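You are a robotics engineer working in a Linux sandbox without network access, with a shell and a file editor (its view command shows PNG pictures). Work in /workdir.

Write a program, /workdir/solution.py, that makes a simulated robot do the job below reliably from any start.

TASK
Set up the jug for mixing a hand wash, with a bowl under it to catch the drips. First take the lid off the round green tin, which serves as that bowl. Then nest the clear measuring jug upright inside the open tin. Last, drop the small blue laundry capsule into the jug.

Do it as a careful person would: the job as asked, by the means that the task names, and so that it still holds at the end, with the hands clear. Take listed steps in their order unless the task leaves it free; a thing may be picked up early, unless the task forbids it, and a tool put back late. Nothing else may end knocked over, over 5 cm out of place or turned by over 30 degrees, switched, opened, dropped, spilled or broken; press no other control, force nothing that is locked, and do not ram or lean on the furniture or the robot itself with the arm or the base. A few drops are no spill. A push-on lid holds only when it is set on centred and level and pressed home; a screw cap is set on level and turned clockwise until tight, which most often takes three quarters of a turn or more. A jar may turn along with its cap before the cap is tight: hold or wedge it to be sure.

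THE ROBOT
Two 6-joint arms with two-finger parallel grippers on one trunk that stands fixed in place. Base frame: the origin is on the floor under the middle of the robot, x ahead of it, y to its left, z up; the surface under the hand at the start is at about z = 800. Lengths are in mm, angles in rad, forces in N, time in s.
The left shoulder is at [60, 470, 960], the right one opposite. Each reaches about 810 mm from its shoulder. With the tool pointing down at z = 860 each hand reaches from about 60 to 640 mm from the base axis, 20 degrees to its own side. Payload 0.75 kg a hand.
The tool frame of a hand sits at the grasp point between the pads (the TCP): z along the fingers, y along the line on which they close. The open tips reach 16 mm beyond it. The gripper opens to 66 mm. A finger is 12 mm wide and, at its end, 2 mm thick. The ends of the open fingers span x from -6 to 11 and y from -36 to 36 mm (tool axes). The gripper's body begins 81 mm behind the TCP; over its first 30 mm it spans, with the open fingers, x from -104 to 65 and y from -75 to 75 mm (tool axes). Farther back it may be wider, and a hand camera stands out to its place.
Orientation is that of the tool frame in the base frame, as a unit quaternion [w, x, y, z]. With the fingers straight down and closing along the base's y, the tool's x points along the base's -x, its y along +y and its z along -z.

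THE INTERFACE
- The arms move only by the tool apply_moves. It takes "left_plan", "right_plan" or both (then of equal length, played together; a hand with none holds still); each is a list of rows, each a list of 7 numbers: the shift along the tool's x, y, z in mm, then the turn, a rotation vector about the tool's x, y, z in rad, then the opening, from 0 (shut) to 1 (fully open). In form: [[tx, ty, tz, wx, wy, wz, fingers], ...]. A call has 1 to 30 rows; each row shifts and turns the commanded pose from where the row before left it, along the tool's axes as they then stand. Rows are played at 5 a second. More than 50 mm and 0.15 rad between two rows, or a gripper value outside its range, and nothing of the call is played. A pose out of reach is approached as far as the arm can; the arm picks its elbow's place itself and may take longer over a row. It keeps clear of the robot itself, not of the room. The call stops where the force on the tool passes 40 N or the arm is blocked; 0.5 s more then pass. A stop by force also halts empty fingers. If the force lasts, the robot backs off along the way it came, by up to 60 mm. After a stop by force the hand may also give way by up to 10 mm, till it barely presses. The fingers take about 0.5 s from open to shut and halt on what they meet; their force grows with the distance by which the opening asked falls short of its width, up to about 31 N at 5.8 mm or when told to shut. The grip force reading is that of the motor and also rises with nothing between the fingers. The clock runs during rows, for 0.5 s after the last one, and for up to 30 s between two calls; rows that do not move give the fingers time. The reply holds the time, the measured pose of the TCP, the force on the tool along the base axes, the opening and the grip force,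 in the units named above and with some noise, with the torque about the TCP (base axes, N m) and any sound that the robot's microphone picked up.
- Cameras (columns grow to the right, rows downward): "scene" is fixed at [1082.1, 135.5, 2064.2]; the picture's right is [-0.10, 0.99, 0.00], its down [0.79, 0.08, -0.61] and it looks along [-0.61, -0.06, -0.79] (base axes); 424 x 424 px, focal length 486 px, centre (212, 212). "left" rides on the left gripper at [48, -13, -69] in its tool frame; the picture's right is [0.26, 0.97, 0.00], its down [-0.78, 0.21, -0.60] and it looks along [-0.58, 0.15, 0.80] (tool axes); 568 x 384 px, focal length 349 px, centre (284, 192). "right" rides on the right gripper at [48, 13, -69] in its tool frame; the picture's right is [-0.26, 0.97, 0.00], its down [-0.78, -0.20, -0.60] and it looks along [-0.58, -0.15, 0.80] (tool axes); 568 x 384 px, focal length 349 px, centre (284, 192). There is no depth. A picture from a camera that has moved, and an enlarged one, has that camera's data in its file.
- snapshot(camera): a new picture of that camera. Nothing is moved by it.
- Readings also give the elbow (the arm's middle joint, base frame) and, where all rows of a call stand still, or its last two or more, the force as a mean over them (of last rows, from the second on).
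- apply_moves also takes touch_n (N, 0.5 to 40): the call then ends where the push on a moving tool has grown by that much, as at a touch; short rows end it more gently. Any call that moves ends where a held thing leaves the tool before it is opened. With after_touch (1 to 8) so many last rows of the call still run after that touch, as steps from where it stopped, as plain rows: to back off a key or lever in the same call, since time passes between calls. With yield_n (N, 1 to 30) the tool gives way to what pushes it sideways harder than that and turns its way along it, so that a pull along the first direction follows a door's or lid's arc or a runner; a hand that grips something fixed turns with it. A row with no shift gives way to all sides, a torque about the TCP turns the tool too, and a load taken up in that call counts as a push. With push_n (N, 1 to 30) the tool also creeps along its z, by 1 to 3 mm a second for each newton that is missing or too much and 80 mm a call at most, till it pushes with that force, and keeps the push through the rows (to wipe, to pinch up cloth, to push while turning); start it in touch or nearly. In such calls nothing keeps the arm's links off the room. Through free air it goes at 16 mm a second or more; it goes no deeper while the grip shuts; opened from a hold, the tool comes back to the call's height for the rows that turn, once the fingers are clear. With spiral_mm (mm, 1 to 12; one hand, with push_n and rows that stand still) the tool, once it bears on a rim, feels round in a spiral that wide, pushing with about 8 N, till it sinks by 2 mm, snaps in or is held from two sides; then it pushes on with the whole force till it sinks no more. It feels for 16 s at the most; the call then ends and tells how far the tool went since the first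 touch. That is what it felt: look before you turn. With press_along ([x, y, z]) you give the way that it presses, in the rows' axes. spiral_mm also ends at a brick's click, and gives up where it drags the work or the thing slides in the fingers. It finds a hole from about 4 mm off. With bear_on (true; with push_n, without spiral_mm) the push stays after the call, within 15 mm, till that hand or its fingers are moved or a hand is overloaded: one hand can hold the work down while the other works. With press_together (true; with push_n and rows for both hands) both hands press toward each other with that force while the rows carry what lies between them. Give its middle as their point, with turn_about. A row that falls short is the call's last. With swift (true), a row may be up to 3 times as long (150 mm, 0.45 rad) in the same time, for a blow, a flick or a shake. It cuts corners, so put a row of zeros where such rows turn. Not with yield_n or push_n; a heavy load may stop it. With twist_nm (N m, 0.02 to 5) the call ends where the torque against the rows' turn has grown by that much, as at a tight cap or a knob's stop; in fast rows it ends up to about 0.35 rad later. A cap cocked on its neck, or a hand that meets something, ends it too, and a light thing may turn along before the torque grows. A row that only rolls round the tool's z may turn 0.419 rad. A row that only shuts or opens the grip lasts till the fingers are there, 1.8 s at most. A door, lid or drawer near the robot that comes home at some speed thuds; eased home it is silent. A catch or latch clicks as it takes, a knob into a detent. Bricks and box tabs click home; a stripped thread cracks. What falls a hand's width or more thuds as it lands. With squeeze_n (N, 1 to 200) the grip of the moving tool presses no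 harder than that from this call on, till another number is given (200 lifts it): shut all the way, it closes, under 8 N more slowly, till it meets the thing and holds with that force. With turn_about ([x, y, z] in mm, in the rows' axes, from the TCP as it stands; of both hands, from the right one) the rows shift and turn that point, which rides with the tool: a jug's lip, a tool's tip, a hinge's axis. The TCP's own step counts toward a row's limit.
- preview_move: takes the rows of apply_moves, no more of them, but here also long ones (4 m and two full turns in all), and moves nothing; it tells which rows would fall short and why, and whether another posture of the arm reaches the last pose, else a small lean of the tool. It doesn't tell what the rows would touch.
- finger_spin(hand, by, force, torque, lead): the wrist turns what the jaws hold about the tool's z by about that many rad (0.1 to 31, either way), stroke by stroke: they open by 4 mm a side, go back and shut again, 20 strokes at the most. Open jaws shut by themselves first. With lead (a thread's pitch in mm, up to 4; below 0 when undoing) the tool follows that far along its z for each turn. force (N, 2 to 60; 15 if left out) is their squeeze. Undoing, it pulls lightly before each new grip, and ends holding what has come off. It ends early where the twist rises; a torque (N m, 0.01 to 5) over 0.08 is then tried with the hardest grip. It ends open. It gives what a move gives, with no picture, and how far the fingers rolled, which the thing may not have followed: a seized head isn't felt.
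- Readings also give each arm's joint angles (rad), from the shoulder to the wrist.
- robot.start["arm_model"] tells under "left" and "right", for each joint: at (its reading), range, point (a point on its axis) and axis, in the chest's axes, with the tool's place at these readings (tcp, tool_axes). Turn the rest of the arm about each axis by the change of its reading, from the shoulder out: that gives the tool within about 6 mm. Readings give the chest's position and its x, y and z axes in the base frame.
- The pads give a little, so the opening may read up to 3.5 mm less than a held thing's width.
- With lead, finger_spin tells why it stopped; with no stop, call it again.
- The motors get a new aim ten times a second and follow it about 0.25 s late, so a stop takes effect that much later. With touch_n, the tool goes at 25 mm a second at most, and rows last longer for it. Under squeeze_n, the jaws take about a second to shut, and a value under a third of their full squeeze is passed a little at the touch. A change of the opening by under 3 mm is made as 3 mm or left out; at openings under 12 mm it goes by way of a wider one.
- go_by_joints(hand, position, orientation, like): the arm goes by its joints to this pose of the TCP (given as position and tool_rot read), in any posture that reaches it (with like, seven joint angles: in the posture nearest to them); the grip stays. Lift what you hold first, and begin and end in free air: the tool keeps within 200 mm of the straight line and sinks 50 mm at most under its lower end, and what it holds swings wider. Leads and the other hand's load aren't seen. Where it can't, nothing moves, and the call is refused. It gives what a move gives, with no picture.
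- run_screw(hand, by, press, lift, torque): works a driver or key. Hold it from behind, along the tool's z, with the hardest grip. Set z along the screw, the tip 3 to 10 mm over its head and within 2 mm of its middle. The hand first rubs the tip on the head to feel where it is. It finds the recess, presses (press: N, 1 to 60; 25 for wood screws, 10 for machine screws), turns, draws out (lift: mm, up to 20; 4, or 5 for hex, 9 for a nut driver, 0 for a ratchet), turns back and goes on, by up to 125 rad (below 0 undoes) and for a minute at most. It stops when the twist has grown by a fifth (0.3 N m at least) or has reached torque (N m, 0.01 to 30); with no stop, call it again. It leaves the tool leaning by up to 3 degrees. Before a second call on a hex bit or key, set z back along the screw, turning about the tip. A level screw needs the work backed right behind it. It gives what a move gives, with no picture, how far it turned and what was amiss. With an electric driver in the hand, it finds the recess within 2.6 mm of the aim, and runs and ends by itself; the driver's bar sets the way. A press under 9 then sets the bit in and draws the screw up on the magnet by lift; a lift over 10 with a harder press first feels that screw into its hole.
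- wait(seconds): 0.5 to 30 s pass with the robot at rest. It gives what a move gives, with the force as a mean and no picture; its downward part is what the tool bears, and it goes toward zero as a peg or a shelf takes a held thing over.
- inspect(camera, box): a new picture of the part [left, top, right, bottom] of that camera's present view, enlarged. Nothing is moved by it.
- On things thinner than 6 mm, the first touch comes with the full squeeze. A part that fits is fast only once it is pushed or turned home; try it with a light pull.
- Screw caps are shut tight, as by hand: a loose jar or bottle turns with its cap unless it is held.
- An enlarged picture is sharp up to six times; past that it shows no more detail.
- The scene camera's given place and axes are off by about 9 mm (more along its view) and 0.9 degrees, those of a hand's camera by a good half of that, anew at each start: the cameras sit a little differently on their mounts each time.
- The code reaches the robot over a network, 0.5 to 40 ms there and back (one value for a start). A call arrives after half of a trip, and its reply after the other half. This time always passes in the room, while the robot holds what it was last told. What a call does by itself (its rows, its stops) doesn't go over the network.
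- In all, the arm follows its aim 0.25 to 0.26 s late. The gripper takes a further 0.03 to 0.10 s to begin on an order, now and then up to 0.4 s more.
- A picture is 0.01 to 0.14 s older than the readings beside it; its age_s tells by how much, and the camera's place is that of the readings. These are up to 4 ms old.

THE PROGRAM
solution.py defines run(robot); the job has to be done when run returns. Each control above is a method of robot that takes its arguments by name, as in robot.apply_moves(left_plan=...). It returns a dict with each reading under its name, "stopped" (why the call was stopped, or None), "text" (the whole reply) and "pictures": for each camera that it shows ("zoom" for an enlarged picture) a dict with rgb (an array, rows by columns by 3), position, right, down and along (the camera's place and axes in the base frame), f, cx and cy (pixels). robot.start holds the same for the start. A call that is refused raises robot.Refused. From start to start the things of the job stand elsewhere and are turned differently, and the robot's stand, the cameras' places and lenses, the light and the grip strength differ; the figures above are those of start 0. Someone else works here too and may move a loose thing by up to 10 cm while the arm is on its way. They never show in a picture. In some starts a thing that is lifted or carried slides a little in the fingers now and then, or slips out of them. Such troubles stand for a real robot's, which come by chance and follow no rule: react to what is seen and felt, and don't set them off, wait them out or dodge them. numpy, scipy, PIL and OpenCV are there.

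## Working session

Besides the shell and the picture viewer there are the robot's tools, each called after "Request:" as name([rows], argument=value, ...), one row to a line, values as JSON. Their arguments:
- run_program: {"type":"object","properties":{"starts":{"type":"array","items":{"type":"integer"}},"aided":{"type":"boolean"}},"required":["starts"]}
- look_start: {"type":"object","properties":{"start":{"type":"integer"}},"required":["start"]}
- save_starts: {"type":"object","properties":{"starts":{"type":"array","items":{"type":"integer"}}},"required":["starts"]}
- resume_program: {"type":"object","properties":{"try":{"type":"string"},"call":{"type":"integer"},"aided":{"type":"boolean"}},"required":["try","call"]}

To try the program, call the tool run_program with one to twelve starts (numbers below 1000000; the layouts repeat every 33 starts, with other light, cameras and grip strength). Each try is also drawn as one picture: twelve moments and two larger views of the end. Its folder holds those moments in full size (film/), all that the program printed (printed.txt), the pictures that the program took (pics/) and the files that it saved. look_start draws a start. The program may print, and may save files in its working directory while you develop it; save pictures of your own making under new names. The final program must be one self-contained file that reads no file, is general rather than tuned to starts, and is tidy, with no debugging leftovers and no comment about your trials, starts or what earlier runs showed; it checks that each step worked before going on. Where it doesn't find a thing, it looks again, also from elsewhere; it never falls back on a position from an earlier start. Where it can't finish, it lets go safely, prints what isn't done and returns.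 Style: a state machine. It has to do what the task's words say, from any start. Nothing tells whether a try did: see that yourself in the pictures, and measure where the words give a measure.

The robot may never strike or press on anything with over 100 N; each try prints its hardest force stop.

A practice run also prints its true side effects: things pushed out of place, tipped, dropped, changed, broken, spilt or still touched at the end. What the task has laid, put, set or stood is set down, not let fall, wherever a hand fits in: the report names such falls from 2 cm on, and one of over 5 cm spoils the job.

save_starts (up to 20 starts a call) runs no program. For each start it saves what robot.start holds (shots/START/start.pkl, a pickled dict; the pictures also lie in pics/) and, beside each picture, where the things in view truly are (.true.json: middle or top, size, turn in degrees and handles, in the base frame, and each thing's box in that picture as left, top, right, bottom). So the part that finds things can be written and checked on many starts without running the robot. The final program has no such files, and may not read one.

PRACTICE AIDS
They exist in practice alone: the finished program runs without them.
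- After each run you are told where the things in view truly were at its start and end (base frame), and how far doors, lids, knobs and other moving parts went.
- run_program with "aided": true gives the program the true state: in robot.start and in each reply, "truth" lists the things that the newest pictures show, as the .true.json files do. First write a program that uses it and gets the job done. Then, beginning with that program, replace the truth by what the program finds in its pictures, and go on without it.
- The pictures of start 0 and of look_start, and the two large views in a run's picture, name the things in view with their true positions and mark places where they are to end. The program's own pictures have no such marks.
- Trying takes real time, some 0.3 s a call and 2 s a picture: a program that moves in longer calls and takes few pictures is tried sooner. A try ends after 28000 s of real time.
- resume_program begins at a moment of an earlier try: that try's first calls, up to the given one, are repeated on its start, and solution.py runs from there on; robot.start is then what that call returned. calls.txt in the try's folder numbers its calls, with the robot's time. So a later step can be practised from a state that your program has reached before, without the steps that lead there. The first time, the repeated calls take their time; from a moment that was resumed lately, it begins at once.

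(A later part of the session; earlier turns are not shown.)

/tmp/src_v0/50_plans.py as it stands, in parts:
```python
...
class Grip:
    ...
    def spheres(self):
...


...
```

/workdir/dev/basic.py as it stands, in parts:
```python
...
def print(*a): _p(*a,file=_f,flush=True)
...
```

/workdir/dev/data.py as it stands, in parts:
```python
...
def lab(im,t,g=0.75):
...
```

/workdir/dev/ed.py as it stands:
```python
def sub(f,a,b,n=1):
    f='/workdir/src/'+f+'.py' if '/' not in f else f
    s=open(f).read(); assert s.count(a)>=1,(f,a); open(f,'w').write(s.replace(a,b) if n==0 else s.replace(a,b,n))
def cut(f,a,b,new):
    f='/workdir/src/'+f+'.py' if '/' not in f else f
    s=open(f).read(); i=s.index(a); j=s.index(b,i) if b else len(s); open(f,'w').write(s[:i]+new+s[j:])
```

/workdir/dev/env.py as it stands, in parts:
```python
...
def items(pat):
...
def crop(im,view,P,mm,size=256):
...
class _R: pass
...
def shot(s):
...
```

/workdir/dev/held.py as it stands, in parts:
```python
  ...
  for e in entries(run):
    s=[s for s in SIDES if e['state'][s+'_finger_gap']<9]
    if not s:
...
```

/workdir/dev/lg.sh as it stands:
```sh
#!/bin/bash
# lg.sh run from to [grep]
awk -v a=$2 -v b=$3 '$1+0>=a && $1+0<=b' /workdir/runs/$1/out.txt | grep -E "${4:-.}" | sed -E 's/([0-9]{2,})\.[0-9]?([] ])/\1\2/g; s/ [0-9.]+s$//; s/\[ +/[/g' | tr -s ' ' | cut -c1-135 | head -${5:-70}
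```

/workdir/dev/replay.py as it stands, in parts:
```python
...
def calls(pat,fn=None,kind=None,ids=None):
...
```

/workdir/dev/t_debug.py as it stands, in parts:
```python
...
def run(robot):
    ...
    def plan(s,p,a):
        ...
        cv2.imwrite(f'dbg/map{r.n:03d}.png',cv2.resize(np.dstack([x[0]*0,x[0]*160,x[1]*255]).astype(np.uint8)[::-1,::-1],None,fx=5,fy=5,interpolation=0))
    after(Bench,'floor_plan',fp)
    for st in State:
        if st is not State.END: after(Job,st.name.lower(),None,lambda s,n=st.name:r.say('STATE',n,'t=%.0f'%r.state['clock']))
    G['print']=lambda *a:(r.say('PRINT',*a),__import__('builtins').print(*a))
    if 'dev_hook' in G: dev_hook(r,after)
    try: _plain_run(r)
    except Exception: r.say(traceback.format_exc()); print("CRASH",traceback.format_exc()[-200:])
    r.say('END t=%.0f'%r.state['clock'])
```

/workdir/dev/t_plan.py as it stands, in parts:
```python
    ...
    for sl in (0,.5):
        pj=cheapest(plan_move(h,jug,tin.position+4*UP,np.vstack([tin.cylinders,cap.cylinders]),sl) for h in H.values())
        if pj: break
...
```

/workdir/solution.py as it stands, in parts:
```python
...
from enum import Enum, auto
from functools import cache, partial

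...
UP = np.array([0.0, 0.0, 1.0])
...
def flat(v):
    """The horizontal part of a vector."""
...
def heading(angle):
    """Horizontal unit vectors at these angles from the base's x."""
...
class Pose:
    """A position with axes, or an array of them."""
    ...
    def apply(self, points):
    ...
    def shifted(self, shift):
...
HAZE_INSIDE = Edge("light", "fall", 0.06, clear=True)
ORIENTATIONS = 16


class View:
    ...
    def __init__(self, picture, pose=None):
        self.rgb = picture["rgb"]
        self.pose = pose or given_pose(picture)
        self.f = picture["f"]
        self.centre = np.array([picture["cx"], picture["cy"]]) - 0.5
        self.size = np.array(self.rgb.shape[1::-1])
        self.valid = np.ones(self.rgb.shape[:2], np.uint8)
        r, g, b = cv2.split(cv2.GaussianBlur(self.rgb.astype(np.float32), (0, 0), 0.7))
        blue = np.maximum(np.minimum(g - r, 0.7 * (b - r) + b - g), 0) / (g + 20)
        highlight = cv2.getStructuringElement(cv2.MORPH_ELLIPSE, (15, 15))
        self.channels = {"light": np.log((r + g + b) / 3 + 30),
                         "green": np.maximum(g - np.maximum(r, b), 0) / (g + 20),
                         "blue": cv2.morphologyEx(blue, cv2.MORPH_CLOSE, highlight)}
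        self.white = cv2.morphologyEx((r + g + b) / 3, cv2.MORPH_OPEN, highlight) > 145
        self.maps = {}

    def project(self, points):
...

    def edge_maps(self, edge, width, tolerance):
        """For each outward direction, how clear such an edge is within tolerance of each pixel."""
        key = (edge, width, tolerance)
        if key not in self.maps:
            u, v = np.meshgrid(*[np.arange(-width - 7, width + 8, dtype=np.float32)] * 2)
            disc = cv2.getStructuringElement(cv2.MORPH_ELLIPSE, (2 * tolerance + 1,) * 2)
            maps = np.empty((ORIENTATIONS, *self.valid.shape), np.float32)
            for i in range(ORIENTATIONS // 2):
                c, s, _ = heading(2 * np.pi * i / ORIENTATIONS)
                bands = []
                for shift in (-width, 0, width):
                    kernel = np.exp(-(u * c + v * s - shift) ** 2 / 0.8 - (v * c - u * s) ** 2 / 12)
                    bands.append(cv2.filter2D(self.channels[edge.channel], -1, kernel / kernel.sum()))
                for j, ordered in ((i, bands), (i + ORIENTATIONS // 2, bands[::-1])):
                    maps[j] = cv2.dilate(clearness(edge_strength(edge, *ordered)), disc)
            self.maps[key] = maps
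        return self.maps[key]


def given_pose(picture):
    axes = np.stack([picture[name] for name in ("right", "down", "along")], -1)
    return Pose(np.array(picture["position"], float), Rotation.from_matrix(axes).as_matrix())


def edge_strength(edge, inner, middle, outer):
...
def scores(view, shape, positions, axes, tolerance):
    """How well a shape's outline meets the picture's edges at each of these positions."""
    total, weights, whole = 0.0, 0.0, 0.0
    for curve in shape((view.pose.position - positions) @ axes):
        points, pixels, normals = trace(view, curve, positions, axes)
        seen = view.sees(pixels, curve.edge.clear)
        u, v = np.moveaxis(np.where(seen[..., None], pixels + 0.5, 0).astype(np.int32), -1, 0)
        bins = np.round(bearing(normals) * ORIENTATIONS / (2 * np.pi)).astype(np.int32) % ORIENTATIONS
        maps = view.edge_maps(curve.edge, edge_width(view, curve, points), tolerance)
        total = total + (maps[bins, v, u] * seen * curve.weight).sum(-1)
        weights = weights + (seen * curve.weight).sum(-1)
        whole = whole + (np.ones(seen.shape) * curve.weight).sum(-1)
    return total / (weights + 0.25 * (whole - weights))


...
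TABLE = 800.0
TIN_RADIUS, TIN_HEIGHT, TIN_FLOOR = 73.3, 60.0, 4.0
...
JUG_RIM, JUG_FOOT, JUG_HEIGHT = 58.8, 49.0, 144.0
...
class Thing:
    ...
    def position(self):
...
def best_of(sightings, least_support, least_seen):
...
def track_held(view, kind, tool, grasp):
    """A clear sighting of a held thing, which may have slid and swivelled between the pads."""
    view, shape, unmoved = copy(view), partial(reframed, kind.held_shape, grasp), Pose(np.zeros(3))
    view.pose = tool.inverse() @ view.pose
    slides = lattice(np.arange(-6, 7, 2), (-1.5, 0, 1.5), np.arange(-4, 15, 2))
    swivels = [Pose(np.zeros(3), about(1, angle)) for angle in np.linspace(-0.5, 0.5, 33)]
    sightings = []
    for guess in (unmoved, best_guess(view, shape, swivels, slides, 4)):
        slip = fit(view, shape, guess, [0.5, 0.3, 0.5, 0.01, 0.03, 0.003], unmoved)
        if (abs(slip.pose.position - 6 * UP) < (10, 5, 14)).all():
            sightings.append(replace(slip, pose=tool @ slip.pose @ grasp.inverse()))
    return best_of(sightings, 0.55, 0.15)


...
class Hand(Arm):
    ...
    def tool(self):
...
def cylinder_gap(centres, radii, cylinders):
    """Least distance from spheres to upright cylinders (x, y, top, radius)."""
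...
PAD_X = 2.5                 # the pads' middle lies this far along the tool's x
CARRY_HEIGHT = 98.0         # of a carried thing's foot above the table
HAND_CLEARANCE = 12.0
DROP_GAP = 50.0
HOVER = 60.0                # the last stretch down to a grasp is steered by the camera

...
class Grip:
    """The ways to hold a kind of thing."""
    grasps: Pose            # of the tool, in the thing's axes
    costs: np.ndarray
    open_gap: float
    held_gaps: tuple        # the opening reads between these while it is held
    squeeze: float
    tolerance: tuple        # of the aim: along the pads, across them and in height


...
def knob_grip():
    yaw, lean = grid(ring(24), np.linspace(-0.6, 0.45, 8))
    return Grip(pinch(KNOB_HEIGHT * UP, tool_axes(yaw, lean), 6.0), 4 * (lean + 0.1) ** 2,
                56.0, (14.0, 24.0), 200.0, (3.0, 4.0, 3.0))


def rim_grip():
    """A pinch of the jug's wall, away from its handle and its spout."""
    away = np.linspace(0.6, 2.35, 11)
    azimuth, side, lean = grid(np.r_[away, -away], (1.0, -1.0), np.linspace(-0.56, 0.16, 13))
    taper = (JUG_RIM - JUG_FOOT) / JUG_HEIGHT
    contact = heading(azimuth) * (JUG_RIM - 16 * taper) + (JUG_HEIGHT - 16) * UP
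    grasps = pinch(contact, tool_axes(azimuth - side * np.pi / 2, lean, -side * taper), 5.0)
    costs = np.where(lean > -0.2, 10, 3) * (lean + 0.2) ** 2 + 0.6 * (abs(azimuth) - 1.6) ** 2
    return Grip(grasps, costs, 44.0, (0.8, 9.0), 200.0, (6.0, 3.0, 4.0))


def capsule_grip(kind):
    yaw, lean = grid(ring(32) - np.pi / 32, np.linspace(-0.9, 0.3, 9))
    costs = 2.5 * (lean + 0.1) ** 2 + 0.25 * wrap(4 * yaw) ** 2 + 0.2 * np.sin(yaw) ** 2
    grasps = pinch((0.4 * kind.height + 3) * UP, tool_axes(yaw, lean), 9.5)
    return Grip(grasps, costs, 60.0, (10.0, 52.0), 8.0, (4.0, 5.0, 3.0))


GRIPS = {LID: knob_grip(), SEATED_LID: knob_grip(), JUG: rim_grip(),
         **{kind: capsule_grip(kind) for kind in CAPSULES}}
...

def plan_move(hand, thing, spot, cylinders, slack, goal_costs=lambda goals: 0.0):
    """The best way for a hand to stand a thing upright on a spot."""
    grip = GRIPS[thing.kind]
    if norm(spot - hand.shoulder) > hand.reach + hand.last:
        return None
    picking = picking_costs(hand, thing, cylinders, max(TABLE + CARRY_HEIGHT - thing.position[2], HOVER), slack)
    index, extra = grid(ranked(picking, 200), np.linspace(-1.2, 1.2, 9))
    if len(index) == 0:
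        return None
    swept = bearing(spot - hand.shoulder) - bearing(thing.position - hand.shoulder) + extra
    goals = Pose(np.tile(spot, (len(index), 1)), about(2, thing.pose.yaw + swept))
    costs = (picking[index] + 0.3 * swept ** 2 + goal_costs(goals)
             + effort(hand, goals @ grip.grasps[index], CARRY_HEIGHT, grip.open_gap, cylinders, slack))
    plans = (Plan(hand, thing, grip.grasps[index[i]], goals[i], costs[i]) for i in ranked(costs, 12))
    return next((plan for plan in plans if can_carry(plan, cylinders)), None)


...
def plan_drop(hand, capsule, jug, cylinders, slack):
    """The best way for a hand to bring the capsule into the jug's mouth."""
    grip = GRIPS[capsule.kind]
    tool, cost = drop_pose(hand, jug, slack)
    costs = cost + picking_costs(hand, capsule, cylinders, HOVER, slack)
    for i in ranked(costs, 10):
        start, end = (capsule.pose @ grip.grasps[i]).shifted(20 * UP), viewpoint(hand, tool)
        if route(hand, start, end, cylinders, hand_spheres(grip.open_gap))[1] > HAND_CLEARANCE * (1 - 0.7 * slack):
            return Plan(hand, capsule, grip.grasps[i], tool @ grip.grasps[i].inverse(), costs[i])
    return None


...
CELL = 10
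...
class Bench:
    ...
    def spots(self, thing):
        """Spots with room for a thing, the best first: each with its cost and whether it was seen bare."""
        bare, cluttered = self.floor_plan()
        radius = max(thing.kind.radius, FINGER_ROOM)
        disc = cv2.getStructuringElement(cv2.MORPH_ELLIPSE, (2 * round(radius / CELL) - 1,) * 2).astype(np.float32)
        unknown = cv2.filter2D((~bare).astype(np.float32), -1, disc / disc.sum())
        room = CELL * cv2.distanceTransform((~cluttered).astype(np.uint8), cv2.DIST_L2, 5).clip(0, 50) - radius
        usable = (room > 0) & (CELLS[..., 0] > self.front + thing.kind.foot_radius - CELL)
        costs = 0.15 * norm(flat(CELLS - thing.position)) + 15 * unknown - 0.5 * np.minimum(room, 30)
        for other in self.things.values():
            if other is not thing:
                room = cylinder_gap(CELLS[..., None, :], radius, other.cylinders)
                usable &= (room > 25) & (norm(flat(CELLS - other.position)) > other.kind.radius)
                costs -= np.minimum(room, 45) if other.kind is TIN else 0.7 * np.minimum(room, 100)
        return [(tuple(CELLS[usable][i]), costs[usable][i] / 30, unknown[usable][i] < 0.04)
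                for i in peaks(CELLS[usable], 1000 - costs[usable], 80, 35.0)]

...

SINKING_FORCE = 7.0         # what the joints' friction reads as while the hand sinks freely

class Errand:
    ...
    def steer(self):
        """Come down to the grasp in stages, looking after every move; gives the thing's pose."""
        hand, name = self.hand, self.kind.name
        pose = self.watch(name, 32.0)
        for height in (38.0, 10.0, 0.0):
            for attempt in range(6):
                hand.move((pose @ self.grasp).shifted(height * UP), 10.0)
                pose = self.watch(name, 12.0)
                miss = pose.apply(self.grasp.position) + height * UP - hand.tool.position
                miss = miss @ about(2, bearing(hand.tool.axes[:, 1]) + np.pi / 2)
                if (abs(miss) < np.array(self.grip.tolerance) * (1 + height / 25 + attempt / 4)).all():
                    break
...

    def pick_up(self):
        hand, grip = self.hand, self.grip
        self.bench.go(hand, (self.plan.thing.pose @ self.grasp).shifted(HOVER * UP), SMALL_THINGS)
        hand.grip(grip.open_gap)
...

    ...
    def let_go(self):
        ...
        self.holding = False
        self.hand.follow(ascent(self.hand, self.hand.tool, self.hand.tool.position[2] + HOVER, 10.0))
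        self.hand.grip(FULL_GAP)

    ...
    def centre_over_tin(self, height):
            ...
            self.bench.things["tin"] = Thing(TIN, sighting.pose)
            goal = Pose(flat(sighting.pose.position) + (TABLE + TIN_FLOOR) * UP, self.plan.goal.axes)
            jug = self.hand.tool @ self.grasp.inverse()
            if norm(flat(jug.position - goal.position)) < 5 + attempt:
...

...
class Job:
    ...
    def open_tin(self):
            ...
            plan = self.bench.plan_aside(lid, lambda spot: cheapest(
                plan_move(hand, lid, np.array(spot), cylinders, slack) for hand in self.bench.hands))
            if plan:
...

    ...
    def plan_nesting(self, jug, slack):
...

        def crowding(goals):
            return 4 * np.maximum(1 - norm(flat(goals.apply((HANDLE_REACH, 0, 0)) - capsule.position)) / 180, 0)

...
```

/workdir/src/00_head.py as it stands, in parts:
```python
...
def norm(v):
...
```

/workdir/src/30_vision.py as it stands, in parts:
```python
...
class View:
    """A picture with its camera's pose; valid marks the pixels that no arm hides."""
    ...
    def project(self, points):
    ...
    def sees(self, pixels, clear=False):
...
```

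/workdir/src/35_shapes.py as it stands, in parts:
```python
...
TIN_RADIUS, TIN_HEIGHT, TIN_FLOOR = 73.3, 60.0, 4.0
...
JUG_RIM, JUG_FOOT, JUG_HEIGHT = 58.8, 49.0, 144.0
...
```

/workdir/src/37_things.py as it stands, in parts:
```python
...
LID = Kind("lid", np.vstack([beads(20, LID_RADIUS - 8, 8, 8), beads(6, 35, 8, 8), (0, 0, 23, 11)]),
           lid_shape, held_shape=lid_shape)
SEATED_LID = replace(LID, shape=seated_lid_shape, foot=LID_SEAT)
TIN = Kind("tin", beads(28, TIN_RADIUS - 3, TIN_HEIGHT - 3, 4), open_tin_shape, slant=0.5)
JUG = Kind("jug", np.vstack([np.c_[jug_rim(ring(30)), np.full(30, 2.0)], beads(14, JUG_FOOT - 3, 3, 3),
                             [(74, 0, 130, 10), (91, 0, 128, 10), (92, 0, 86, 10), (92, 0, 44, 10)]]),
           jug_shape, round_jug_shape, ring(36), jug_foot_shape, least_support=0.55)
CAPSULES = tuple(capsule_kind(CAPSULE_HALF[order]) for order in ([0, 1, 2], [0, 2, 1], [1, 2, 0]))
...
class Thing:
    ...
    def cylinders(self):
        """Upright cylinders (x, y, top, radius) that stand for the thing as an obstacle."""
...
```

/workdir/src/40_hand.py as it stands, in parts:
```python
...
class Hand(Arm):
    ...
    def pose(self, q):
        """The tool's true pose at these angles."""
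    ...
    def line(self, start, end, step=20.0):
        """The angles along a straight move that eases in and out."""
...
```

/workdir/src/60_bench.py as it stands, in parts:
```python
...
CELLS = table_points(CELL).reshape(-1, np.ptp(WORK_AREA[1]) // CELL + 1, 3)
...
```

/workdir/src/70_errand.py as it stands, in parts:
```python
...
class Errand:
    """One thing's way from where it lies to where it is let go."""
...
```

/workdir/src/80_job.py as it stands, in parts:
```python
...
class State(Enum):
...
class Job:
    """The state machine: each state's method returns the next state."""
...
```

```bash
cd /workdir && df -h . /tmp | cat; free -m; du -sh runs; ls -la --time-style=full-iso runs/016_start102 runs/016_start129 | cut -c24-120; for d in runs/016*; do echo $d $(stat -c %y $d/out.txt | cut -c12-19) $(stat -c %y $d/dbg/001.jpg | cut -c12-19); done; cat /sys/fs/cgroup/memory.max /sys/fs/cgroup/memory.events 2>/dev/null
```

```text
Filesystem      Size  Used Avail Use% Mounted on
/dev/vda        252G  3.4G   78G   5% /
/dev/vda        252G  3.4G   78G   5% /
               total        used        free      shared  buff/cache   available
Mem:            3984         305        3458          13         443        3679
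Swap:              0           0           0
1.9G	runs


nt    4096 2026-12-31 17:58:42.371729293 +0000 .
nt    4096 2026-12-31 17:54:50.951719532 +0000 ..
nt    1260 1970-01-01 00:00:00.000000000 +0000 calls.txt
nt    4096 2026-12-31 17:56:20.264217190 +0000 dbg
nt    4096 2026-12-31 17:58:42.055729280 +0000 film
nt  994490 1970-01-01 00:00:00.000000000 +0000 film.png
nt 6267416 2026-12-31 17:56:33.939723876 +0000 log.pk
nt    5246 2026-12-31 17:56:24.051723459 +0000 out.txt
nt    4096 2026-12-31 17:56:19.035469781 +0000 pics
nt       0 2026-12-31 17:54:23.577312689 +0000 printed.txt
nt   78001 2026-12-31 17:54:23.134093332 +0000 solution.py



nt    4096 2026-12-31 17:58:59.235730004 +0000 .
nt    4096 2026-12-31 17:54:50.951719532 +0000 ..
nt    1191 1970-01-01 00:00:00.000000000 +0000 calls.txt
nt    4096 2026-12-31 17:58:32.913150888 +0000 dbg
nt    4096 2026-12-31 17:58:58.923729991 +0000 film
nt 1022629 1970-01-01 00:00:00.000000000 +0000 film.png
nt 4783181 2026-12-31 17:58:39.223729160 +0000 log.pk
nt    4345 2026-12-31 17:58:38.311729122 +0000 out.txt
nt    4096 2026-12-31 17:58:39.155729157 +0000 pics
nt       0 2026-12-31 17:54:51.396534987 +0000 printed.txt
nt   78001 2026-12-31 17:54:50.958720004 +0000 solution.py
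runs/016_start102 17:56:24 17:54:46
runs/016_start104 18:02:08 17:55:11
runs/016_start106 18:01:08 17:54:44
runs/016_start108 18:05:54 17:54:58
runs/016_start110 18:01:49 17:54:44
runs/016_start113 18:11:14 17:54:46
runs/016_start119 18:02:11 17:55:01
runs/016_start124 18:01:43 17:55:02
runs/016_start126 18:02:41 17:55:00
runs/016_start129 17:58:38 17:55:15
```

View /workdir/v/a.png

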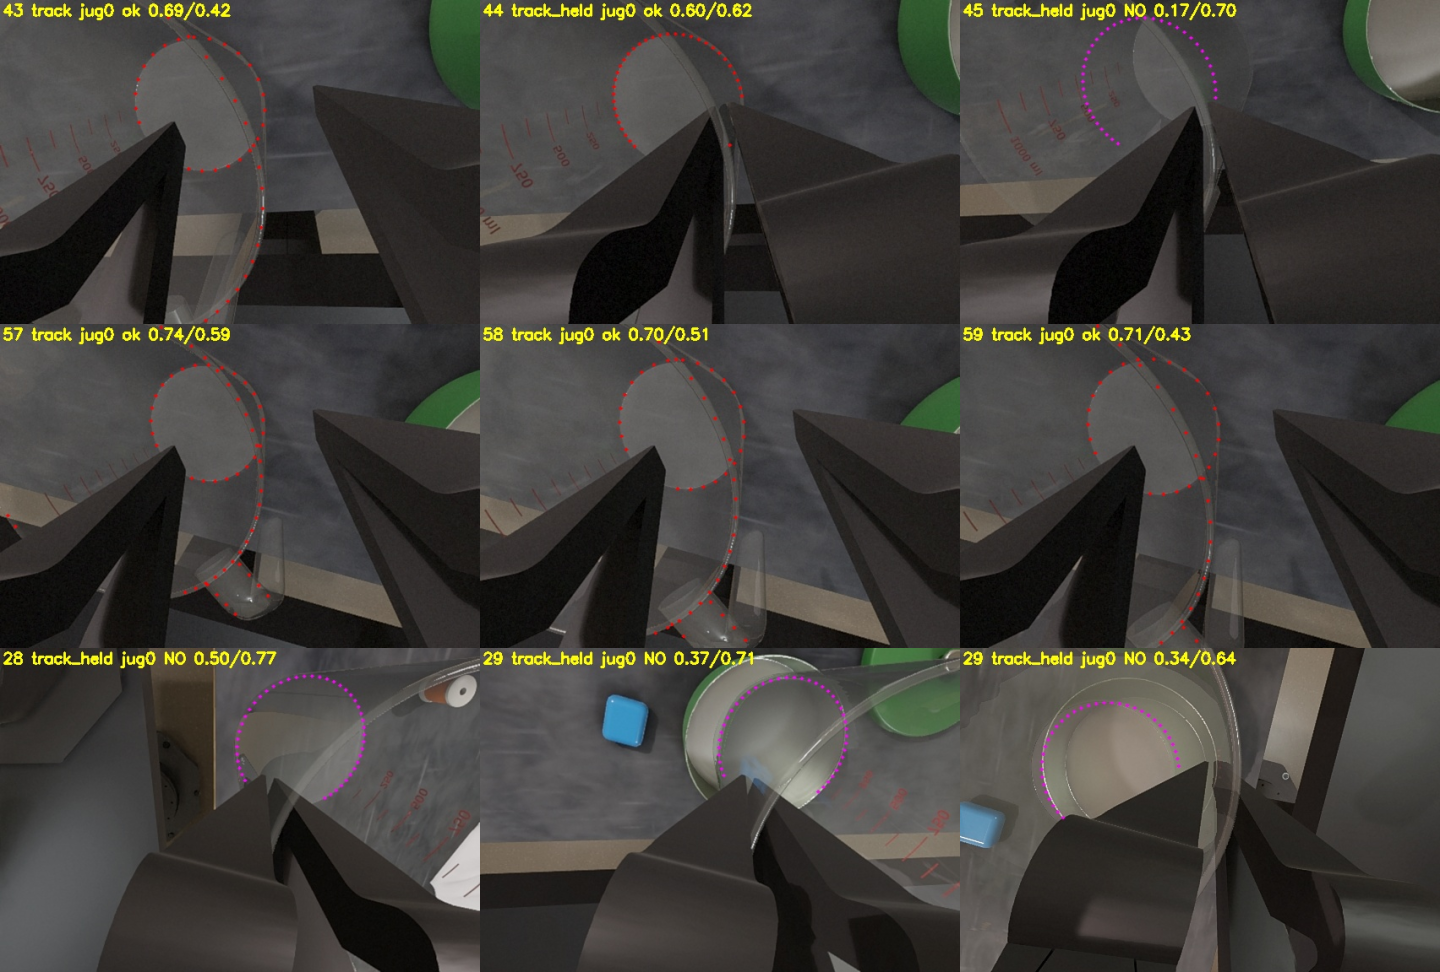

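```bash
cd /workdir; dev/lg.sh 016_start113 146 175 'locate' | cut -c1-110; python3 - <<'E'
import sys; sys.path.insert(0,'/workdir/dev')
from replay import *
ims=[]
for id,v,fn,a,e in calls('016_start113','locate',None,range(62,76)):
    t=e['truth']['measuring jug']
    if not ims: print(t)
    P=np.array(t['centre'],float)
    if v.sees(v.project(P)) and not any(norm(v.pose.position-p)<30 for p,_ in ims): ims.append((v.pose.position,crop(lab(v.rgb,id[-3:]),v,P,150,460)))
cv2.imwrite('/workdir/v/a.png',np.hstack([i for _,i in ims[:3]])[...,::-1])
E
```

```text
149 #62 locate lid46 NONE
149 #63 locate lid0 ok 0.91/1.00 [349 -397 796] tilt 1.1 yaw 0 err [-6.7 3.6 -3.6]
151 #64 locate tin0 ok 0.69/1.00 [369 -217 787] tilt 0.7 yaw -0 err [-4.1 -8.2 -12]
151 #66 locate_nested jug0 NO 0.18/0.82 [350 -205 794] tilt 0.5 yaw -135 err [-4.1 4.5 38]
153 #67 locate jug0 NO 0.24/0.45 [245 66 821] tilt 6.8 yaw -93 err [-109 277 65]
158 #68 locate jug0 NO 0.52/0.86 [405 -224 791 ] tilt 14 yaw 83 err [50 -13 35 ]
160 #69 locate jug0 NO 0.30/0.62 [340 -615 794 ] tilt 7.0 yaw 106 err [-14 -405 38 ]
163 #70 locate jug0 NO 0.30/0.42 [251 -5.2 801] tilt 5.9 yaw -99 err [-103 205 45]
165 #71 locate jug0 NO 0.25/0.72 [397 -59 818] tilt 1.1 yaw -103 err [42 150 62]
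167 #72 locate jug0 NO 0.29/0.60 [443 171 823] tilt 1.8 yaw -65 err [88 381 67]
170 #73 locate jug0 ok 0.55/0.34 [396 -200 821] tilt 10 yaw 120 err [41 9.5 65]
172 #74 locate jug0 NO 0.25/0.95 [407 -223 818] tilt 4.2 yaw -55 err [52 -13 62]
175 #75 locate jug0 NO 0.27/0.65 [431 283 812] tilt 2.2 yaw -120 err [76 493 56]
{'name': 'measuring jug', 'centre': [344.0, -219.0, 881.0], 'size': [173.0, 120.0, 145.0], 'yaw': -142.0, 'tilt': 44, 'foot_top_z': [756.0, 1006.0], 'handles': [[287.0, -260.0, 842.0]]}
{'name': 'measuring jug', 'centre': [344.0, -219.0, 881.0], 'size': [173.0, 120.0, 145.0], 'yaw': -142.0, 'tilt': 44, 'foot_top_z': [756.0, 1006.0], 'handles': [[287.0, -260.0, 842.0]]}
{'name': 'measuring jug', 'centre': [344.0, -219.0, 881.0], 'size': [173.0, 120.0, 145.0], 'yaw': -142.0, 'tilt': 44, 'foot_top_z': [756.0, 1006.0], 'handles': [[287.0, -260.0, 842.0]]}
```

View /workdir/v/a.png

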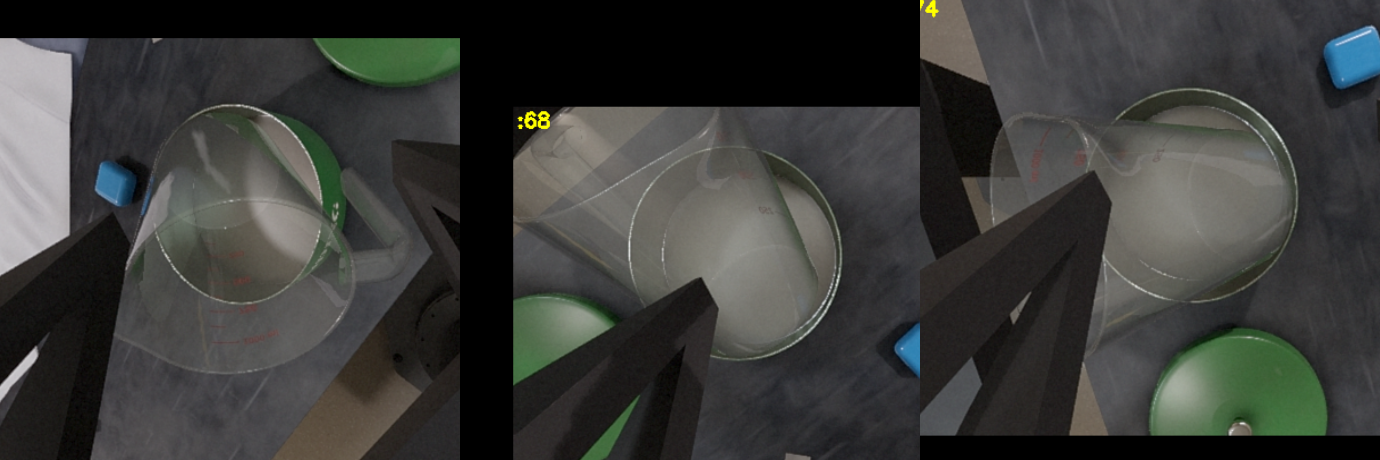

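```bash
cd /workdir/dev && cat > /tmp/e9.py <<'E'
from ed import *
sub('00_head','import cache, partial','import cache, lru_cache, partial')
f='30_vision'
sub(f,'        self.maps = {}\n','')
cut(f,'    def edge_maps','def given_pose','''    @lru_cache(maxsize=10)
    def edge_maps(self, edge, width, tolerance):
        """For each outward direction, how sharp (0 to 255) such an edge is within tolerance of each pixel."""
        u, v = np.meshgrid(*[np.arange(-width - 7, width + 8, dtype=np.float32)] * 2)
        maps = np.empty((ORIENTATIONS, *self.valid.shape), np.uint8)
        for i in range(ORIENTATIONS // 2):
            c, s, _ = heading(2 * np.pi * i / ORIENTATIONS)
            bands = []
            for shift in (-width, 0, width):
                kernel = np.exp(-(u * c + v * s - shift) ** 2 / 0.8 - (v * c - u * s) ** 2 / 12)
                bands.append(cv2.filter2D(self.channels[edge.channel], -1, kernel / kernel.sum()))
            for j, ordered in ((i, bands), (i + ORIENTATIONS // 2, bands[::-1])):
                maps[j] = cv2.dilate(255 * sharpness(edge_strength(edge, *ordered)), disc(tolerance))
        return maps


def disc(radius):
    return cv2.getStructuringElement(cv2.MORPH_ELLIPSE, (2 * radius + 1,) * 2)


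''')
sub(f,'clearness','sharpness',0)
sub(f,'        highlight = cv2.getStructuringElement(cv2.MORPH_ELLIPSE, (15, 15))\n','')
sub(f,'highlight','disc(7)',0)
sub(f,'''    total, weights, whole = 0.0, 0.0, 0.0
''','''    if len(positions) > BATCH:
        return np.concatenate([scores(view, shape, positions[i:i + BATCH], axes, tolerance)
                               for i in range(0, len(positions), BATCH)])
    total, weights, whole = 0.0, 0.0, 0.0
''')
sub(f,'return total / (weights','return total / 255 / (weights')
sub(f,'ORIENTATIONS = 16\n','ORIENTATIONS = 16\nBATCH = 1500        # positions that are scored at a time\n')
f='37_things'
sub(f,'np.arange(-4, 15, 2))','np.arange(-4, 39, 3))')
sub(f,'(abs(slip.pose.position - 6 * UP) < (10, 5, 14))','(abs(slip.pose.position - 17 * UP) < (10, 5, 25))')
sub(f,'best_of(sightings, 0.55, 0.15)','best_of(sightings, 0.5, 0.15)')
f='50_plans'
sub(f,'CARRY_HEIGHT = 98.0 ','CARRY_HEIGHT = 90.0 ')
sub(f,'HOVER = 60.0                # the last stretch down to a grasp is steered by the camera','HOVER = 34.0                # from this height over a thing, the fingertips are steered by the camera')
sub(f,'''    open_gap: float
''','''    depth: float            # how far the fingertips reach down past the thing's top
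    open_gap: float
''')
sub(f,'''                56.0, (14.0''','''                22.0, 56.0, (14.0''')
sub(f,'''(JUG_RIM - 16 * taper) + (JUG_HEIGHT - 16) * UP''','''(JUG_RIM - 14 * taper) + (JUG_HEIGHT - 14) * UP''')
sub(f,'-side * taper), 5.0)','-side * taper), -14.0)')
sub(f,'Grip(grasps, costs, 44.0, (0.8, 9.0)','Grip(grasps, costs, 44.0, 44.0, (0.8, 12.0)')
sub(f,'Grip(grasps, costs, 60.0','Grip(grasps, costs, 24.0, 60.0')
sub(f,'thing.position[2], HOVER)','thing.position[2], grip.depth + HOVER)')
sub(f,'cylinders, HOVER, slack)','cylinders, grip.depth + HOVER, slack)')
sub(f,'''def plan_move(hand, thing, spot, cylinders, slack, goal_costs=lambda goals: 0.0):
    """The best way for a hand to stand a thing upright on a spot."""
    grip = GRIPS[thing.kind]
''','''def crowding(kind, cylinders, goals):
    """What it costs to stand a thing in these poses, near others."""
    room = cylinder_gap(goals[:, None].apply(kind.spheres[:, :3]), kind.spheres[:, 3], cylinders)
    return np.where(room < 22, np.inf, np.maximum(1 - room / 60, 0))


def plan_move(hand, thing, spot, cylinders, slack, goal_costs=None):
    """The best way for a hand to stand a thing upright on a spot."""
    grip, spot = GRIPS[thing.kind], np.array(spot)
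    goal_costs = goal_costs or partial(crowding, thing.kind, cylinders)
''')
sub('80_job','np.array(spot)','spot',0)
sub('80_job','crowding','hindrance',0)
f='60_bench'
sub(f,'''        disc = cv2.getStructuringElement(cv2.MORPH_ELLIPSE, (2 * round(radius / CELL) - 1,) * 2).astype(np.float32)
        unknown = cv2.filter2D((~bare).astype(np.float32), -1, disc / disc.sum())''','''        cover = disc(round(radius / CELL) - 1)
        unknown = cv2.filter2D((~bare).astype(np.float32), -1, cover / cover.sum())''')
sub(f,'CELLS[..., None, :], radius, other','CELLS[..., None, :], thing.kind.foot_radius, other')
sub(f,'> other.kind.radius)','> other.kind.radius + thing.kind.foot_radius)')
f='70_errand'
sub(f,'(38.0, 10.0, 0.0)','(self.grip.depth + 13, 10.0, 0.0)')
sub(f,'(1 + height / 25 + attempt / 4)','(1 + height / self.grip.depth + attempt / 4)')
sub(f,'.shifted(HOVER * UP)','.shifted((grip.depth + HOVER) * UP)')
sub(f,'self.hand.tool.position[2] + HOVER','self.hand.tool.position[2] + self.grip.depth + HOVER')
sub(f,'''            goal = Pose(flat(sighting.pose.position) + (TABLE + TIN_FLOOR) * UP, self.plan.goal.axes)
''','''            goal = Pose(flat(sighting.pose.position) + TABLE * UP, self.plan.goal.axes) @ JUG_SEAT
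''')
sub(f,'''SINKING_FORCE = 7.0 ''','''JUG_SEAT = Pose(np.array([3.0, 0.0, TIN_FLOOR]))        # off centre, so that its handle clears the tin
SINKING_FORCE = 7.0 ''')
sub('/workdir/dev/t_debug.py',"r.say('END t=%.0f'%r.state['clock'])","r.say('END t=%.0f'%r.state['clock'],'MB',__import__('resource').getrusage(0).ru_maxrss//1024,'cpu %.0f'%time.process_time())")
sub('/workdir/dev/held.py',"_gap']<9","_gap']<12")
E
python3 - < /tmp/e9.py; python3 t_plan.py | awk '/---|\] 0.5|\| 0.5/'; cd ..; cat src/*.py dev/t_debug.py > solution.py; rm -rf runs/00[3-8]* runs/010*
```

```text
0 [ 370 -344] [ 326 -134] [485 -98] 0.5       ---       | 0 r c 1.7 l 0.15 az   0 q5 -0.2 0.2s
1 [ 448 -130] [317 126] [458  -9] 0.5       ---       | 0 l c 5.8 l-0.60 az  79 q5 -2.3 0.1s
2 [ 370 -174] [293  15] [474  30] 0.5       ---       | 0 r c 3.7 l-0.60 az 146 q5 -2.4 0.2s
3 [ 370 -147] [326 128] [502 -40] 0.5       ---       | 0 r c 3.4 l-0.30 az 101 q5  2.4 0.2s
4 [320 -86] [299 169] [432 130] 0.5       ---       | 0 l c 2.6 l-0.15 az   0 q5  1.9 0.1s
5 [370  41] [326 424] [440 161] 0.5       ---       | 0 l c 1.8 l-0.30 az   0 q5 -1.2 0.1s
6 [ 320 -167] [271 104] [437  10] 0.5       ---       | 0 r c 2.5 l 0.30 az -90 q5 -0.3 0.2s
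7 [320  -9] [404 253] [437 -31] 0.5       ---       | 0 r c 4.2 l-0.60 az-101 q5  1.4 0.1s
8 [ 370 -299] [ 338 -125] [ 499 -115] 0.5       ---       | 0 r c 1.5 l-0.30 az   0 q5  2.0 0.2s
9 [370  13] [448 251] [492 -10] 0.5       ---       | 0 r c 7.1 l-0.75 az-146 q5  1.6 0.1s
10 [ 320 -187] [371  69] [ 465 -173] 0.5       ---       | 0 r c 1.7 l-0.30 az 180 q5  1.1 0.1s
11 [370  35] [298 398] [379 162] 0.5       ---       | 0 l c 2.3 l-0.45 az -90 q5 -1.4 0.1s
12 [370 -83] [353 233] [514 161] 0.5       ---       | 0 l c 2.9 l-0.15 az 180 q5  2.1 0.1s
13 [ 370 -276] [312  -1] [ 525 -136] 0.5       ---       | 0 r c 1.5 l-0.30 az 180 q5 -2.3 0.2s
14 [ 370 -204] [324 139] [ 525 -140] 0.5       ---       | 0 r c 2.3 l 0.15 az   0 q5  0.6 0.1s
15 [ 320 -130] [300  46] [471 -59] 0.5       ---       | 0 r c 2.5 l-0.45 az   0 q5  1.5 0.2s
16 [ 422 -130] [357 227] [530   8] 0.5       ---       | 0 l c 5.7 l-0.60 az -11 q5  2.7 0.1s
17 [ 370 -325] [329  -6] [ 538 -150] 0.5       ---       | 0 r c 1.5 l-0.30 az 180 q5  2.2 0.1s
18 [ 420 -146] [461 118] [ 532 -123] 0.5       ---       | 0.5       ---       0.1s
19 [ 370 -265] [341  65] [519 -98] 0.5       ---       | 0 r c 1.7 l-0.45 az   0 q5  2.0 0.1s
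20 [370 -76] [352 117] [508  12] 0.5       ---       | 0 l c 4.2 l-0.60 az 101 q5 -2.0 0.1s
21 [370 -28] [349 247] [488 139] 0.5       ---       | 0 l c 2.2 l-0.15 az 180 q5 -2.4 0.1s
22 [370 -47] [337 335] [523 217] 0.5       ---       | 0 l c 2.5 l-0.15 az   0 q5  1.7 0.1s
23 [370 -39] [331 267] [469 183] 0.5       ---       | 0 l c 2.3 l-0.15 az 180 q5  1.1 0.1s
24 [ 420 -248] [384  35] [ 569 -213] 0.5       ---       | 0 r c 3.1 l-0.45 az   0 q5  1.4 0.1s
25 [470 -97] [444 125] [571 135] 0.5       ---       | 0 l c 4.5 l-0.45 az   0 q5  2.3 0.1s
26 [420 -43] [352 177] [592 -40] 0.5       ---       | 0 r c 5.7 l-0.75 az  79 q5  2.0 0.1s
27 [ 401 -130] [363 117] [517 102] 0.5       ---       | 0 l c 4.5 l-0.30 az  90 q5  2.7 0.1s
28 [370 -84] [361 233] [495 103] 0.5       ---       | 0 l c 3.1 l-0.30 az  90 q5  2.5 0.1s
29 [ 370 -210] [322  68] [ 516 -226] 0.5       ---       | 0 r c 2.0 l-0.15 az   0 q5  0.2 0.2s
30 [440 -80] [474 161] [508  52] 0.5       ---       | 0 l c 4.3 l-0.45 az -79 q5 -2.1 0.1s
31 [ 370 -105] [436  97] [501 -87] 0.5       ---       | 0 r c 5.7 l-0.60 az-124 q5  1.4 0.1s
32 [ 320 -303] [284 -45] [ 485 -107] 0.5       ---       | 0 r c 1.6 l 0.15 az   0 q5  0.2 0.1s
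```

Request:
run_program(starts=[113,124,16], aided=true)

```text
start 113: the program ran to its end; ended at 287 s after 164 calls; force stops 0; side effects: none; picture: runs/017_start113/film.png
truly, at the start (base frame, mm): mending tin middle [370.0, -204.0, 830.0], turned -90.0 degrees; measuring jug middle [311.0, 136.0, 872.0], turned -162.0 degrees; laundry capsule middle [525.0, -140.0, 809.0], turned 6.0 degrees; lid middle [370.0, -204.0, 863.0], turned -90.0 degrees; thread spool middle [470.0, 196.0, 821.0], turned -90.0 degrees; chevron reflector middle [554.0, -330.0, 800.0], its own corners [[527.0, -292.0, 800.0], [527.0, -368.0, 800.0], [590.0, -330.0, 800.0], [590.0, -330.0, 800.0]], 100% lying open
truly, at the end (base frame, mm): mending tin middle [371.0, -204.0, 830.0], turned -90.0 degrees; measuring jug middle [354.0, -203.0, 876.0], turned -174.0 degrees; laundry capsule middle [373.0, -217.0, 817.0], turned -153.0 degrees; lid middle [346.0, -398.0, 817.0], turned -86.0 degrees; lint roller middle [310.0, -700.0, 826.0], turned -78.0 degrees; ruler middle [410.0, -700.0, 801.0], turned -94.0 degrees; pencil middle [470.0, -680.0, 804.0], turned -81.0 degrees; dial middle [570.0, -640.0, 848.0], turned to 0.0 degrees (shut 0.0, open 355.0)
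truly, parts that move: dial turns from 0 (shut) to 355 (open) degrees: 0 at the start, 0 to 0 on the way, 0 at the end

start 124: the program ran to its end; ended at 240 s after 91 calls; force stops 0; side effects: none; picture: runs/017_start124/film.png
truly, at the start (base frame, mm): mending tin middle [470.0, -97.0, 830.0], turned -90.0 degrees; measuring jug middle [442.0, 139.0, 872.0], turned 100.0 degrees; laundry capsule middle [571.0, 135.0, 809.0], turned 178.0 degrees; lid middle [470.0, -97.0, 863.0], turned -90.0 degrees
truly, at the end (base frame, mm): mending tin middle [471.0, -97.0, 830.0], turned -90.0 degrees; measuring jug middle [442.0, 139.0, 872.0], turned 100.0 degrees; laundry capsule middle [571.0, 135.0, 809.0], turned 178.0 degrees
PASS_JUG: the jug is out of reach
PASS_JUG: the jug is out of reach
PASS_JUG: the jug is out of reach
PASS_JUG: the jug is out of reach
Not done: nest the jug in the tin.
Not done: drop the capsule into the jug.

start 16: the program ran to its end; ended at 336 s after 187 calls; force stops 0; side effects: none; picture: runs/017_start16/film.png
truly, at the start (base frame, mm): mending tin middle [422.0, -130.0, 830.0], turned -90.0 degrees; measuring jug middle [352.0, 215.0, 872.0], turned -113.0 degrees; laundry capsule middle [530.0, 8.0, 809.0], turned 160.0 degrees; lid middle [422.0, -130.0, 863.0], turned -90.0 degrees; thread spool middle [522.0, 270.0, 821.0], turned -90.0 degrees
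truly, at the end (base frame, mm): mending tin middle [422.0, -130.0, 830.0], turned -90.0 degrees; measuring jug middle [407.0, -140.0, 876.0], turned -142.0 degrees; laundry capsule middle [441.0, -133.0, 817.0], turned 175.0 degrees; lid middle [422.0, -328.0, 817.0], turned -95.0 degrees; lint roller middle [310.0, -750.0, 826.0], turned -78.0 degrees; ruler middle [410.0, -750.0, 801.0], turned -94.0 degrees
NEST_JUG: the jug is no longer where it was
```

```bash
cd /workdir/dev && sed -i 's/cap.cylinders\]),sl)/cap.cylinders]),sl,lambda g:0)/' t_plan.py; python3 sumr.py '017*' 4 | cut -c1-120; python3 held.py '017*' | sed 's/, /,/g' | cut -c1-170; cd ..; dev/lg.sh 017_start113 0 400 'PLAN|held' | cut -c1-90; dev/lg.sh 017_start16 0 400 'PLAN' | cut -c1-90
```

```text
017_start16 OPEN NEST PASS NEST RECO NEST DROP WITH 187 END t=336 MB 199 cpu 69
     102 #39 track jug0 NO 0.10/0.78 [343.8 43.7 789.7] tilt 2.1 yaw -127 err [-88.4 13.1 -10.3] 0.8s
     102 PRINT NEST_JUG: the jug is no longer where it was
     133 #58 track_held jug0 NO 0.44/0.46 [ 437.3 -138.4 885.8] tilt 7.8 yaw -142 err [21.4 -2.2 -0.2] 0.3s
     137 #62 track_held jug0 NO 0.44/0.39 [ 420.4 -136.7 847.2] tilt 0.5 yaw -141 err [ 3.5 -3.5 2.2] 0.3s
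     ... 5
017_start113 OPEN NEST PASS NEST DROP WITH 164 END t=287 MB 191 cpu 60
017_start124 OPEN NEST PASS RECO NEST PASS RECO NEST PASS RECO NEST PASS RECO WITH 91 END t=240 MB 187 cpu 99
     60 PRINT PASS_JUG: the jug is out of reach
     70 PRINT PASS_JUG: the jug is out of reach
     80 PRINT PASS_JUG: the jug is out of reach
     90 PRINT PASS_JUG: the jug is out of reach
     ... 6
017_start113 n73 l g2.9 F22 15:[4,1,-2] 86:[3,2,-1] 90:[4,2,0]
017_start113 n110 r g4.8 F21 11:[2,2,-1] 83:[7,2,2] 83:[8,6,6] 89:[8,7,5] 66:[11,5,7] 68:[12,6,8] 40:[12,6,7] 40:[11,6,7]
017_start16 n72 l g4.4 F29 15:[-1,-1,-1] 89:[-1,-1,-1] 88:[-3,-1,-1]
017_start16 n125 r g6.7 F29 5:[0,2,-3] 90:[1,2,-3] 85:[1,2,-4] 86:[1,2,-4] 72:[1,3,-5] 45:[0,2,-5] 44:[0,2,-4]
21 PLAN put_aside lid right cost 0.0 lean -0.15 az 37 goal [350 -400 800] q [0.7 0.6 1.4 0
33 #11 track_held lid46 ok 0.86/0.30 [367 -204 862] tilt 0.7 yaw 2 err [-2.2 0.8 2.8]
35 #12 track_held lid46 ok 0.85/0.30 [367 -202 891] tilt 0.2 yaw 2 err [-2.4 0.7 2.3]
37 #13 track_held lid46 ok 0.84/0.30 [348 -397 893 ] tilt 0.2 yaw 6 err [-2.3 4.5 1. ]
62 PLAN put_aside jug left cost 0.1 lean -0.26 az -96 goal [340 -20 800] q [-0.9 0.3 1.8 0
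75 #27 track_held jug0 ok 0.62/0.59 [327 134 820] tilt 2.1 yaw -164 err [1.9 -6.3 5.5]
77 #28 track_held jug0 ok 0.62/0.59 [325 137 891] tilt 0.1 yaw -164 err [-0.6 -3.6 5.3]
79 #29 track_held jug0 ok 0.62/0.62 [342 -17 893] tilt 1.4 yaw -173 err [0.5 -2.9 3.6]
99 PLAN nest jug right cost 0.0 lean -0.25 az 86 goal [370 -204 804 ] q [1. 0.6 1.4 -0.1 1
112 #43 track_held jug0 ok 0.54/0.64 [339 -23 813] tilt 0.5 yaw -169 err [0.1 -3.7 2.9]
114 #44 track_held jug0 ok 0.56/0.68 [348 -23 888] tilt 2.8 yaw -170 err [1.9 -3.5 5.9]
116 #45 track_held jug0 ok 0.71/0.71 [377 -206 891] tilt 3.0 yaw -170 err [1.9 -0.8 8.4]
118 #47 track_held jug0 ok 0.69/0.71 [367 -202 894] tilt 0.7 yaw -170 err [-0.6 1.6 5.5]
120 #49 track_held jug0 ok 0.74/0.62 [372 -200 874] tilt 3.0 yaw -170 err [1.1 1.1 8.9]
122 #51 track_held jug0 ok 0.78/0.64 [367 -202 874] tilt 0.4 yaw -170 err [-2.7 0.8 6.8]
124 #53 track_held jug0 ok 0.79/0.62 [366 -203 847] tilt 0.3 yaw -170 err [-2.3 0.6 7.9]
125 #55 track_held jug0 ok 0.79/0.62 [366 -203 847] tilt 0.3 yaw -170 err [-1.4 0.7 7.9]
140 PLAN drop capsule right cost 2.2 lean 0.15 az -11 goal [361 -211 928] q [0.6 1. 0.9 -0
23 PLAN put_aside lid right cost 0.0 lean -0.14 az 142 goal [420 -330 800] q [0.8 0.8 1.1 
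62 PLAN put_aside jug left cost 0.7 lean -0.20 az -94 goal [350 40 800] q [-0.6 0.1 2. -0.
98 PLAN nest jug right cost 0.4 lean -0.44 az 68 goal [423 -134 804 ] q [1. 0.7 1.2 -0.2 0
115 PLAN nest jug right cost 0.7 lean -0.56 az 70 goal [427 -138 804 ] q [0.9 0.8 1.1 -0.3
156 PLAN drop capsule left cost 5.6 lean -0.60 az -11 goal [424 -139 950] q [-0.8 1.1 0.9 
```

```bash
cd /workdir/dev && cat > t_job.py <<'E'
"""plan-level simulation of the whole job: python3 t_job.py seeds [layouts]"""
from env import *
import env
def sim(s,seed):
    rng=np.random.default_rng(seed*100+s);st,P=shot(s);r=env._R();r.start=st;job=Job(r);b=job.bench
    for h in b.hands: h.offsets=rng.normal(0,1,3)*(.035,.02,.05)*(seed>0)
    T=P['mending tin'].position;J=P['measuring jug'];C=P['laundry capsule']
    b.things=dict(lid=Thing(SEATED_LID,Pose(T+46*UP)),tin=Thing(TIN,Pose(T)),jug=Thing(JUG,J),capsule=Thing(CAPSULES[0],C))
    b.front=min(T[0]-TIN_RADIUS,J.position[0]-JUG_FOOT);spool=T+(100,400,0)
    dx=P['chevron reflector'].position[0]-504 if 'chevron reflector' in P else 50
    cl=(CELLS[...,0]>570+dx)|(norm(flat(CELLS-spool))<30)|(abs(CELLS[...,1])>540)
    if 'chevron reflector' in P: cl|=norm(flat(CELLS-P['chevron reflector'].position))<45
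    b.floor_plan=lambda:(~cl,cl)
    log=[];moved=[seed==0]
    def carry(plan,act):
        n=plan.thing.kind.name
        if not moved[0] and n!='lid' and rng.random()<.5:
            for _ in range(50):
                t=Thing(plan.thing.kind,plan.thing.pose.shifted(rng.uniform(50,100)*heading(rng.uniform(0,7))))
                if 270+dx-30<t.position[0]<550+dx and np.isfinite(crowding(t.kind,b.cylinders(but=n),t.pose[None]))[0] and all(norm(flat(t.position-o.position))>80 for k,o in b.things.items() if k!=n):
                    b.things[n]=t;moved[0]=True;log.append('(%s->%d,%d)'%(n[:3],*t.position[:2]));return State.SURVEY
        log.append('%s:%s%s%.1f'%(act.__name__[:4],n[:3],plan.hand.side[0].upper(),plan.cost)+('@%d,%d'%tuple(plan.goal.position[:2]) if act is Errand.put_aside else ''))
        b.things[n]=Thing(LID if n=='lid' else plan.thing.kind,plan.goal.shifted(rng.normal(0,5,3)*(1,1,0)))
        if n=='lid' or act is not Errand.put_aside: job.undone.pop(0)
        return State.SURVEY
    job.carry_out=carry;state=State.SURVEY;t=time.time()
    try:
        for _ in range(30):
            if not job.undone: break
            state=job.undone[0] if state is State.SURVEY else getattr(job,state.name.lower())()
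    except Setback as e: log.append('FAIL '+str(e))
    return not job.undone,log,time.time()-t
if __name__=='__main__':
  n=0;bad=0
  for seed in eval(sys.argv[1]):
    for s in (eval(sys.argv[2]) if len(sys.argv)>2 else range(33)):
        ok,log,t=sim(s,seed);n+=1;bad+=not ok
        if not ok or len(log)>(3 if seed==0 else 5): print(seed,s,*log,'%.0fs'%t,flush=True)
  print(bad,'of',n,'failed')
E
time python3 t_job.py '[0]'
```

```text
0 14 put_:lidR0.0@430,-390 put_:jugL0.1@320,20 nest:jugR0.1 drop:capR3.1 1s
0 16 put_:lidR0.0@380,-320 put_:jugL0.7@350,40 nest:jugR0.3 drop:capL5.5 3s
0 18 put_:lidR0.0@440,-340 put_:jugL0.7@390,20 put_:capR7.3@560,-480 nest:jugR0.2 drop:capR1.4 3s
0 25 put_:lidR0.2@500,-290 FAIL the jug is out of reach 3s
0 26 put_:lidR0.2@500,-220 put_:capR8.0@540,-420 nest:jugL0.7 drop:capR2.0 2s
0 27 put_:lidR0.0@450,-320 put_:jugL0.9@360,40 nest:jugR0.4 drop:capL4.3 1s
0 30 put_:lidR0.2@480,-270 FAIL the jug is out of reach 4s
2 of 33 failed
real	0m25.137s
user	0m25.009s
sys	0m0.308s
```

```bash
cd /workdir/dev && python3 - <<'E'
from env import *
ims=[]
for s in (25,30,18,6,1,26):
    st,P=shot(s);v=View(st['pictures']['scene'])
    X,Y=np.meshgrid(np.arange(100,720,2.),np.arange(-700,700,2.),indexing='ij')
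    im=cv2.remap(lab(v.rgb,''),v.project(np.stack([X,Y,X*0+800],-1)).astype(np.float32),None,cv2.INTER_CUBIC)
    for x in range(200,701,100): cv2.putText(im,'-%d'%x,(0,(x-100)//2+4),0,.4,(255,255,0));cv2.line(im,(345,(x-100)//2),(355,(x-100)//2),(255,255,0))
    cv2.putText(im,str(s),(660,20),0,.6,(255,0,0),2);ims.append(im)
cv2.imwrite('/workdir/v/a.png',np.vstack([np.hstack(ims[i:i+2]) for i in (0,2,4)])[...,::-1])
E
```

```text
(no output)
```

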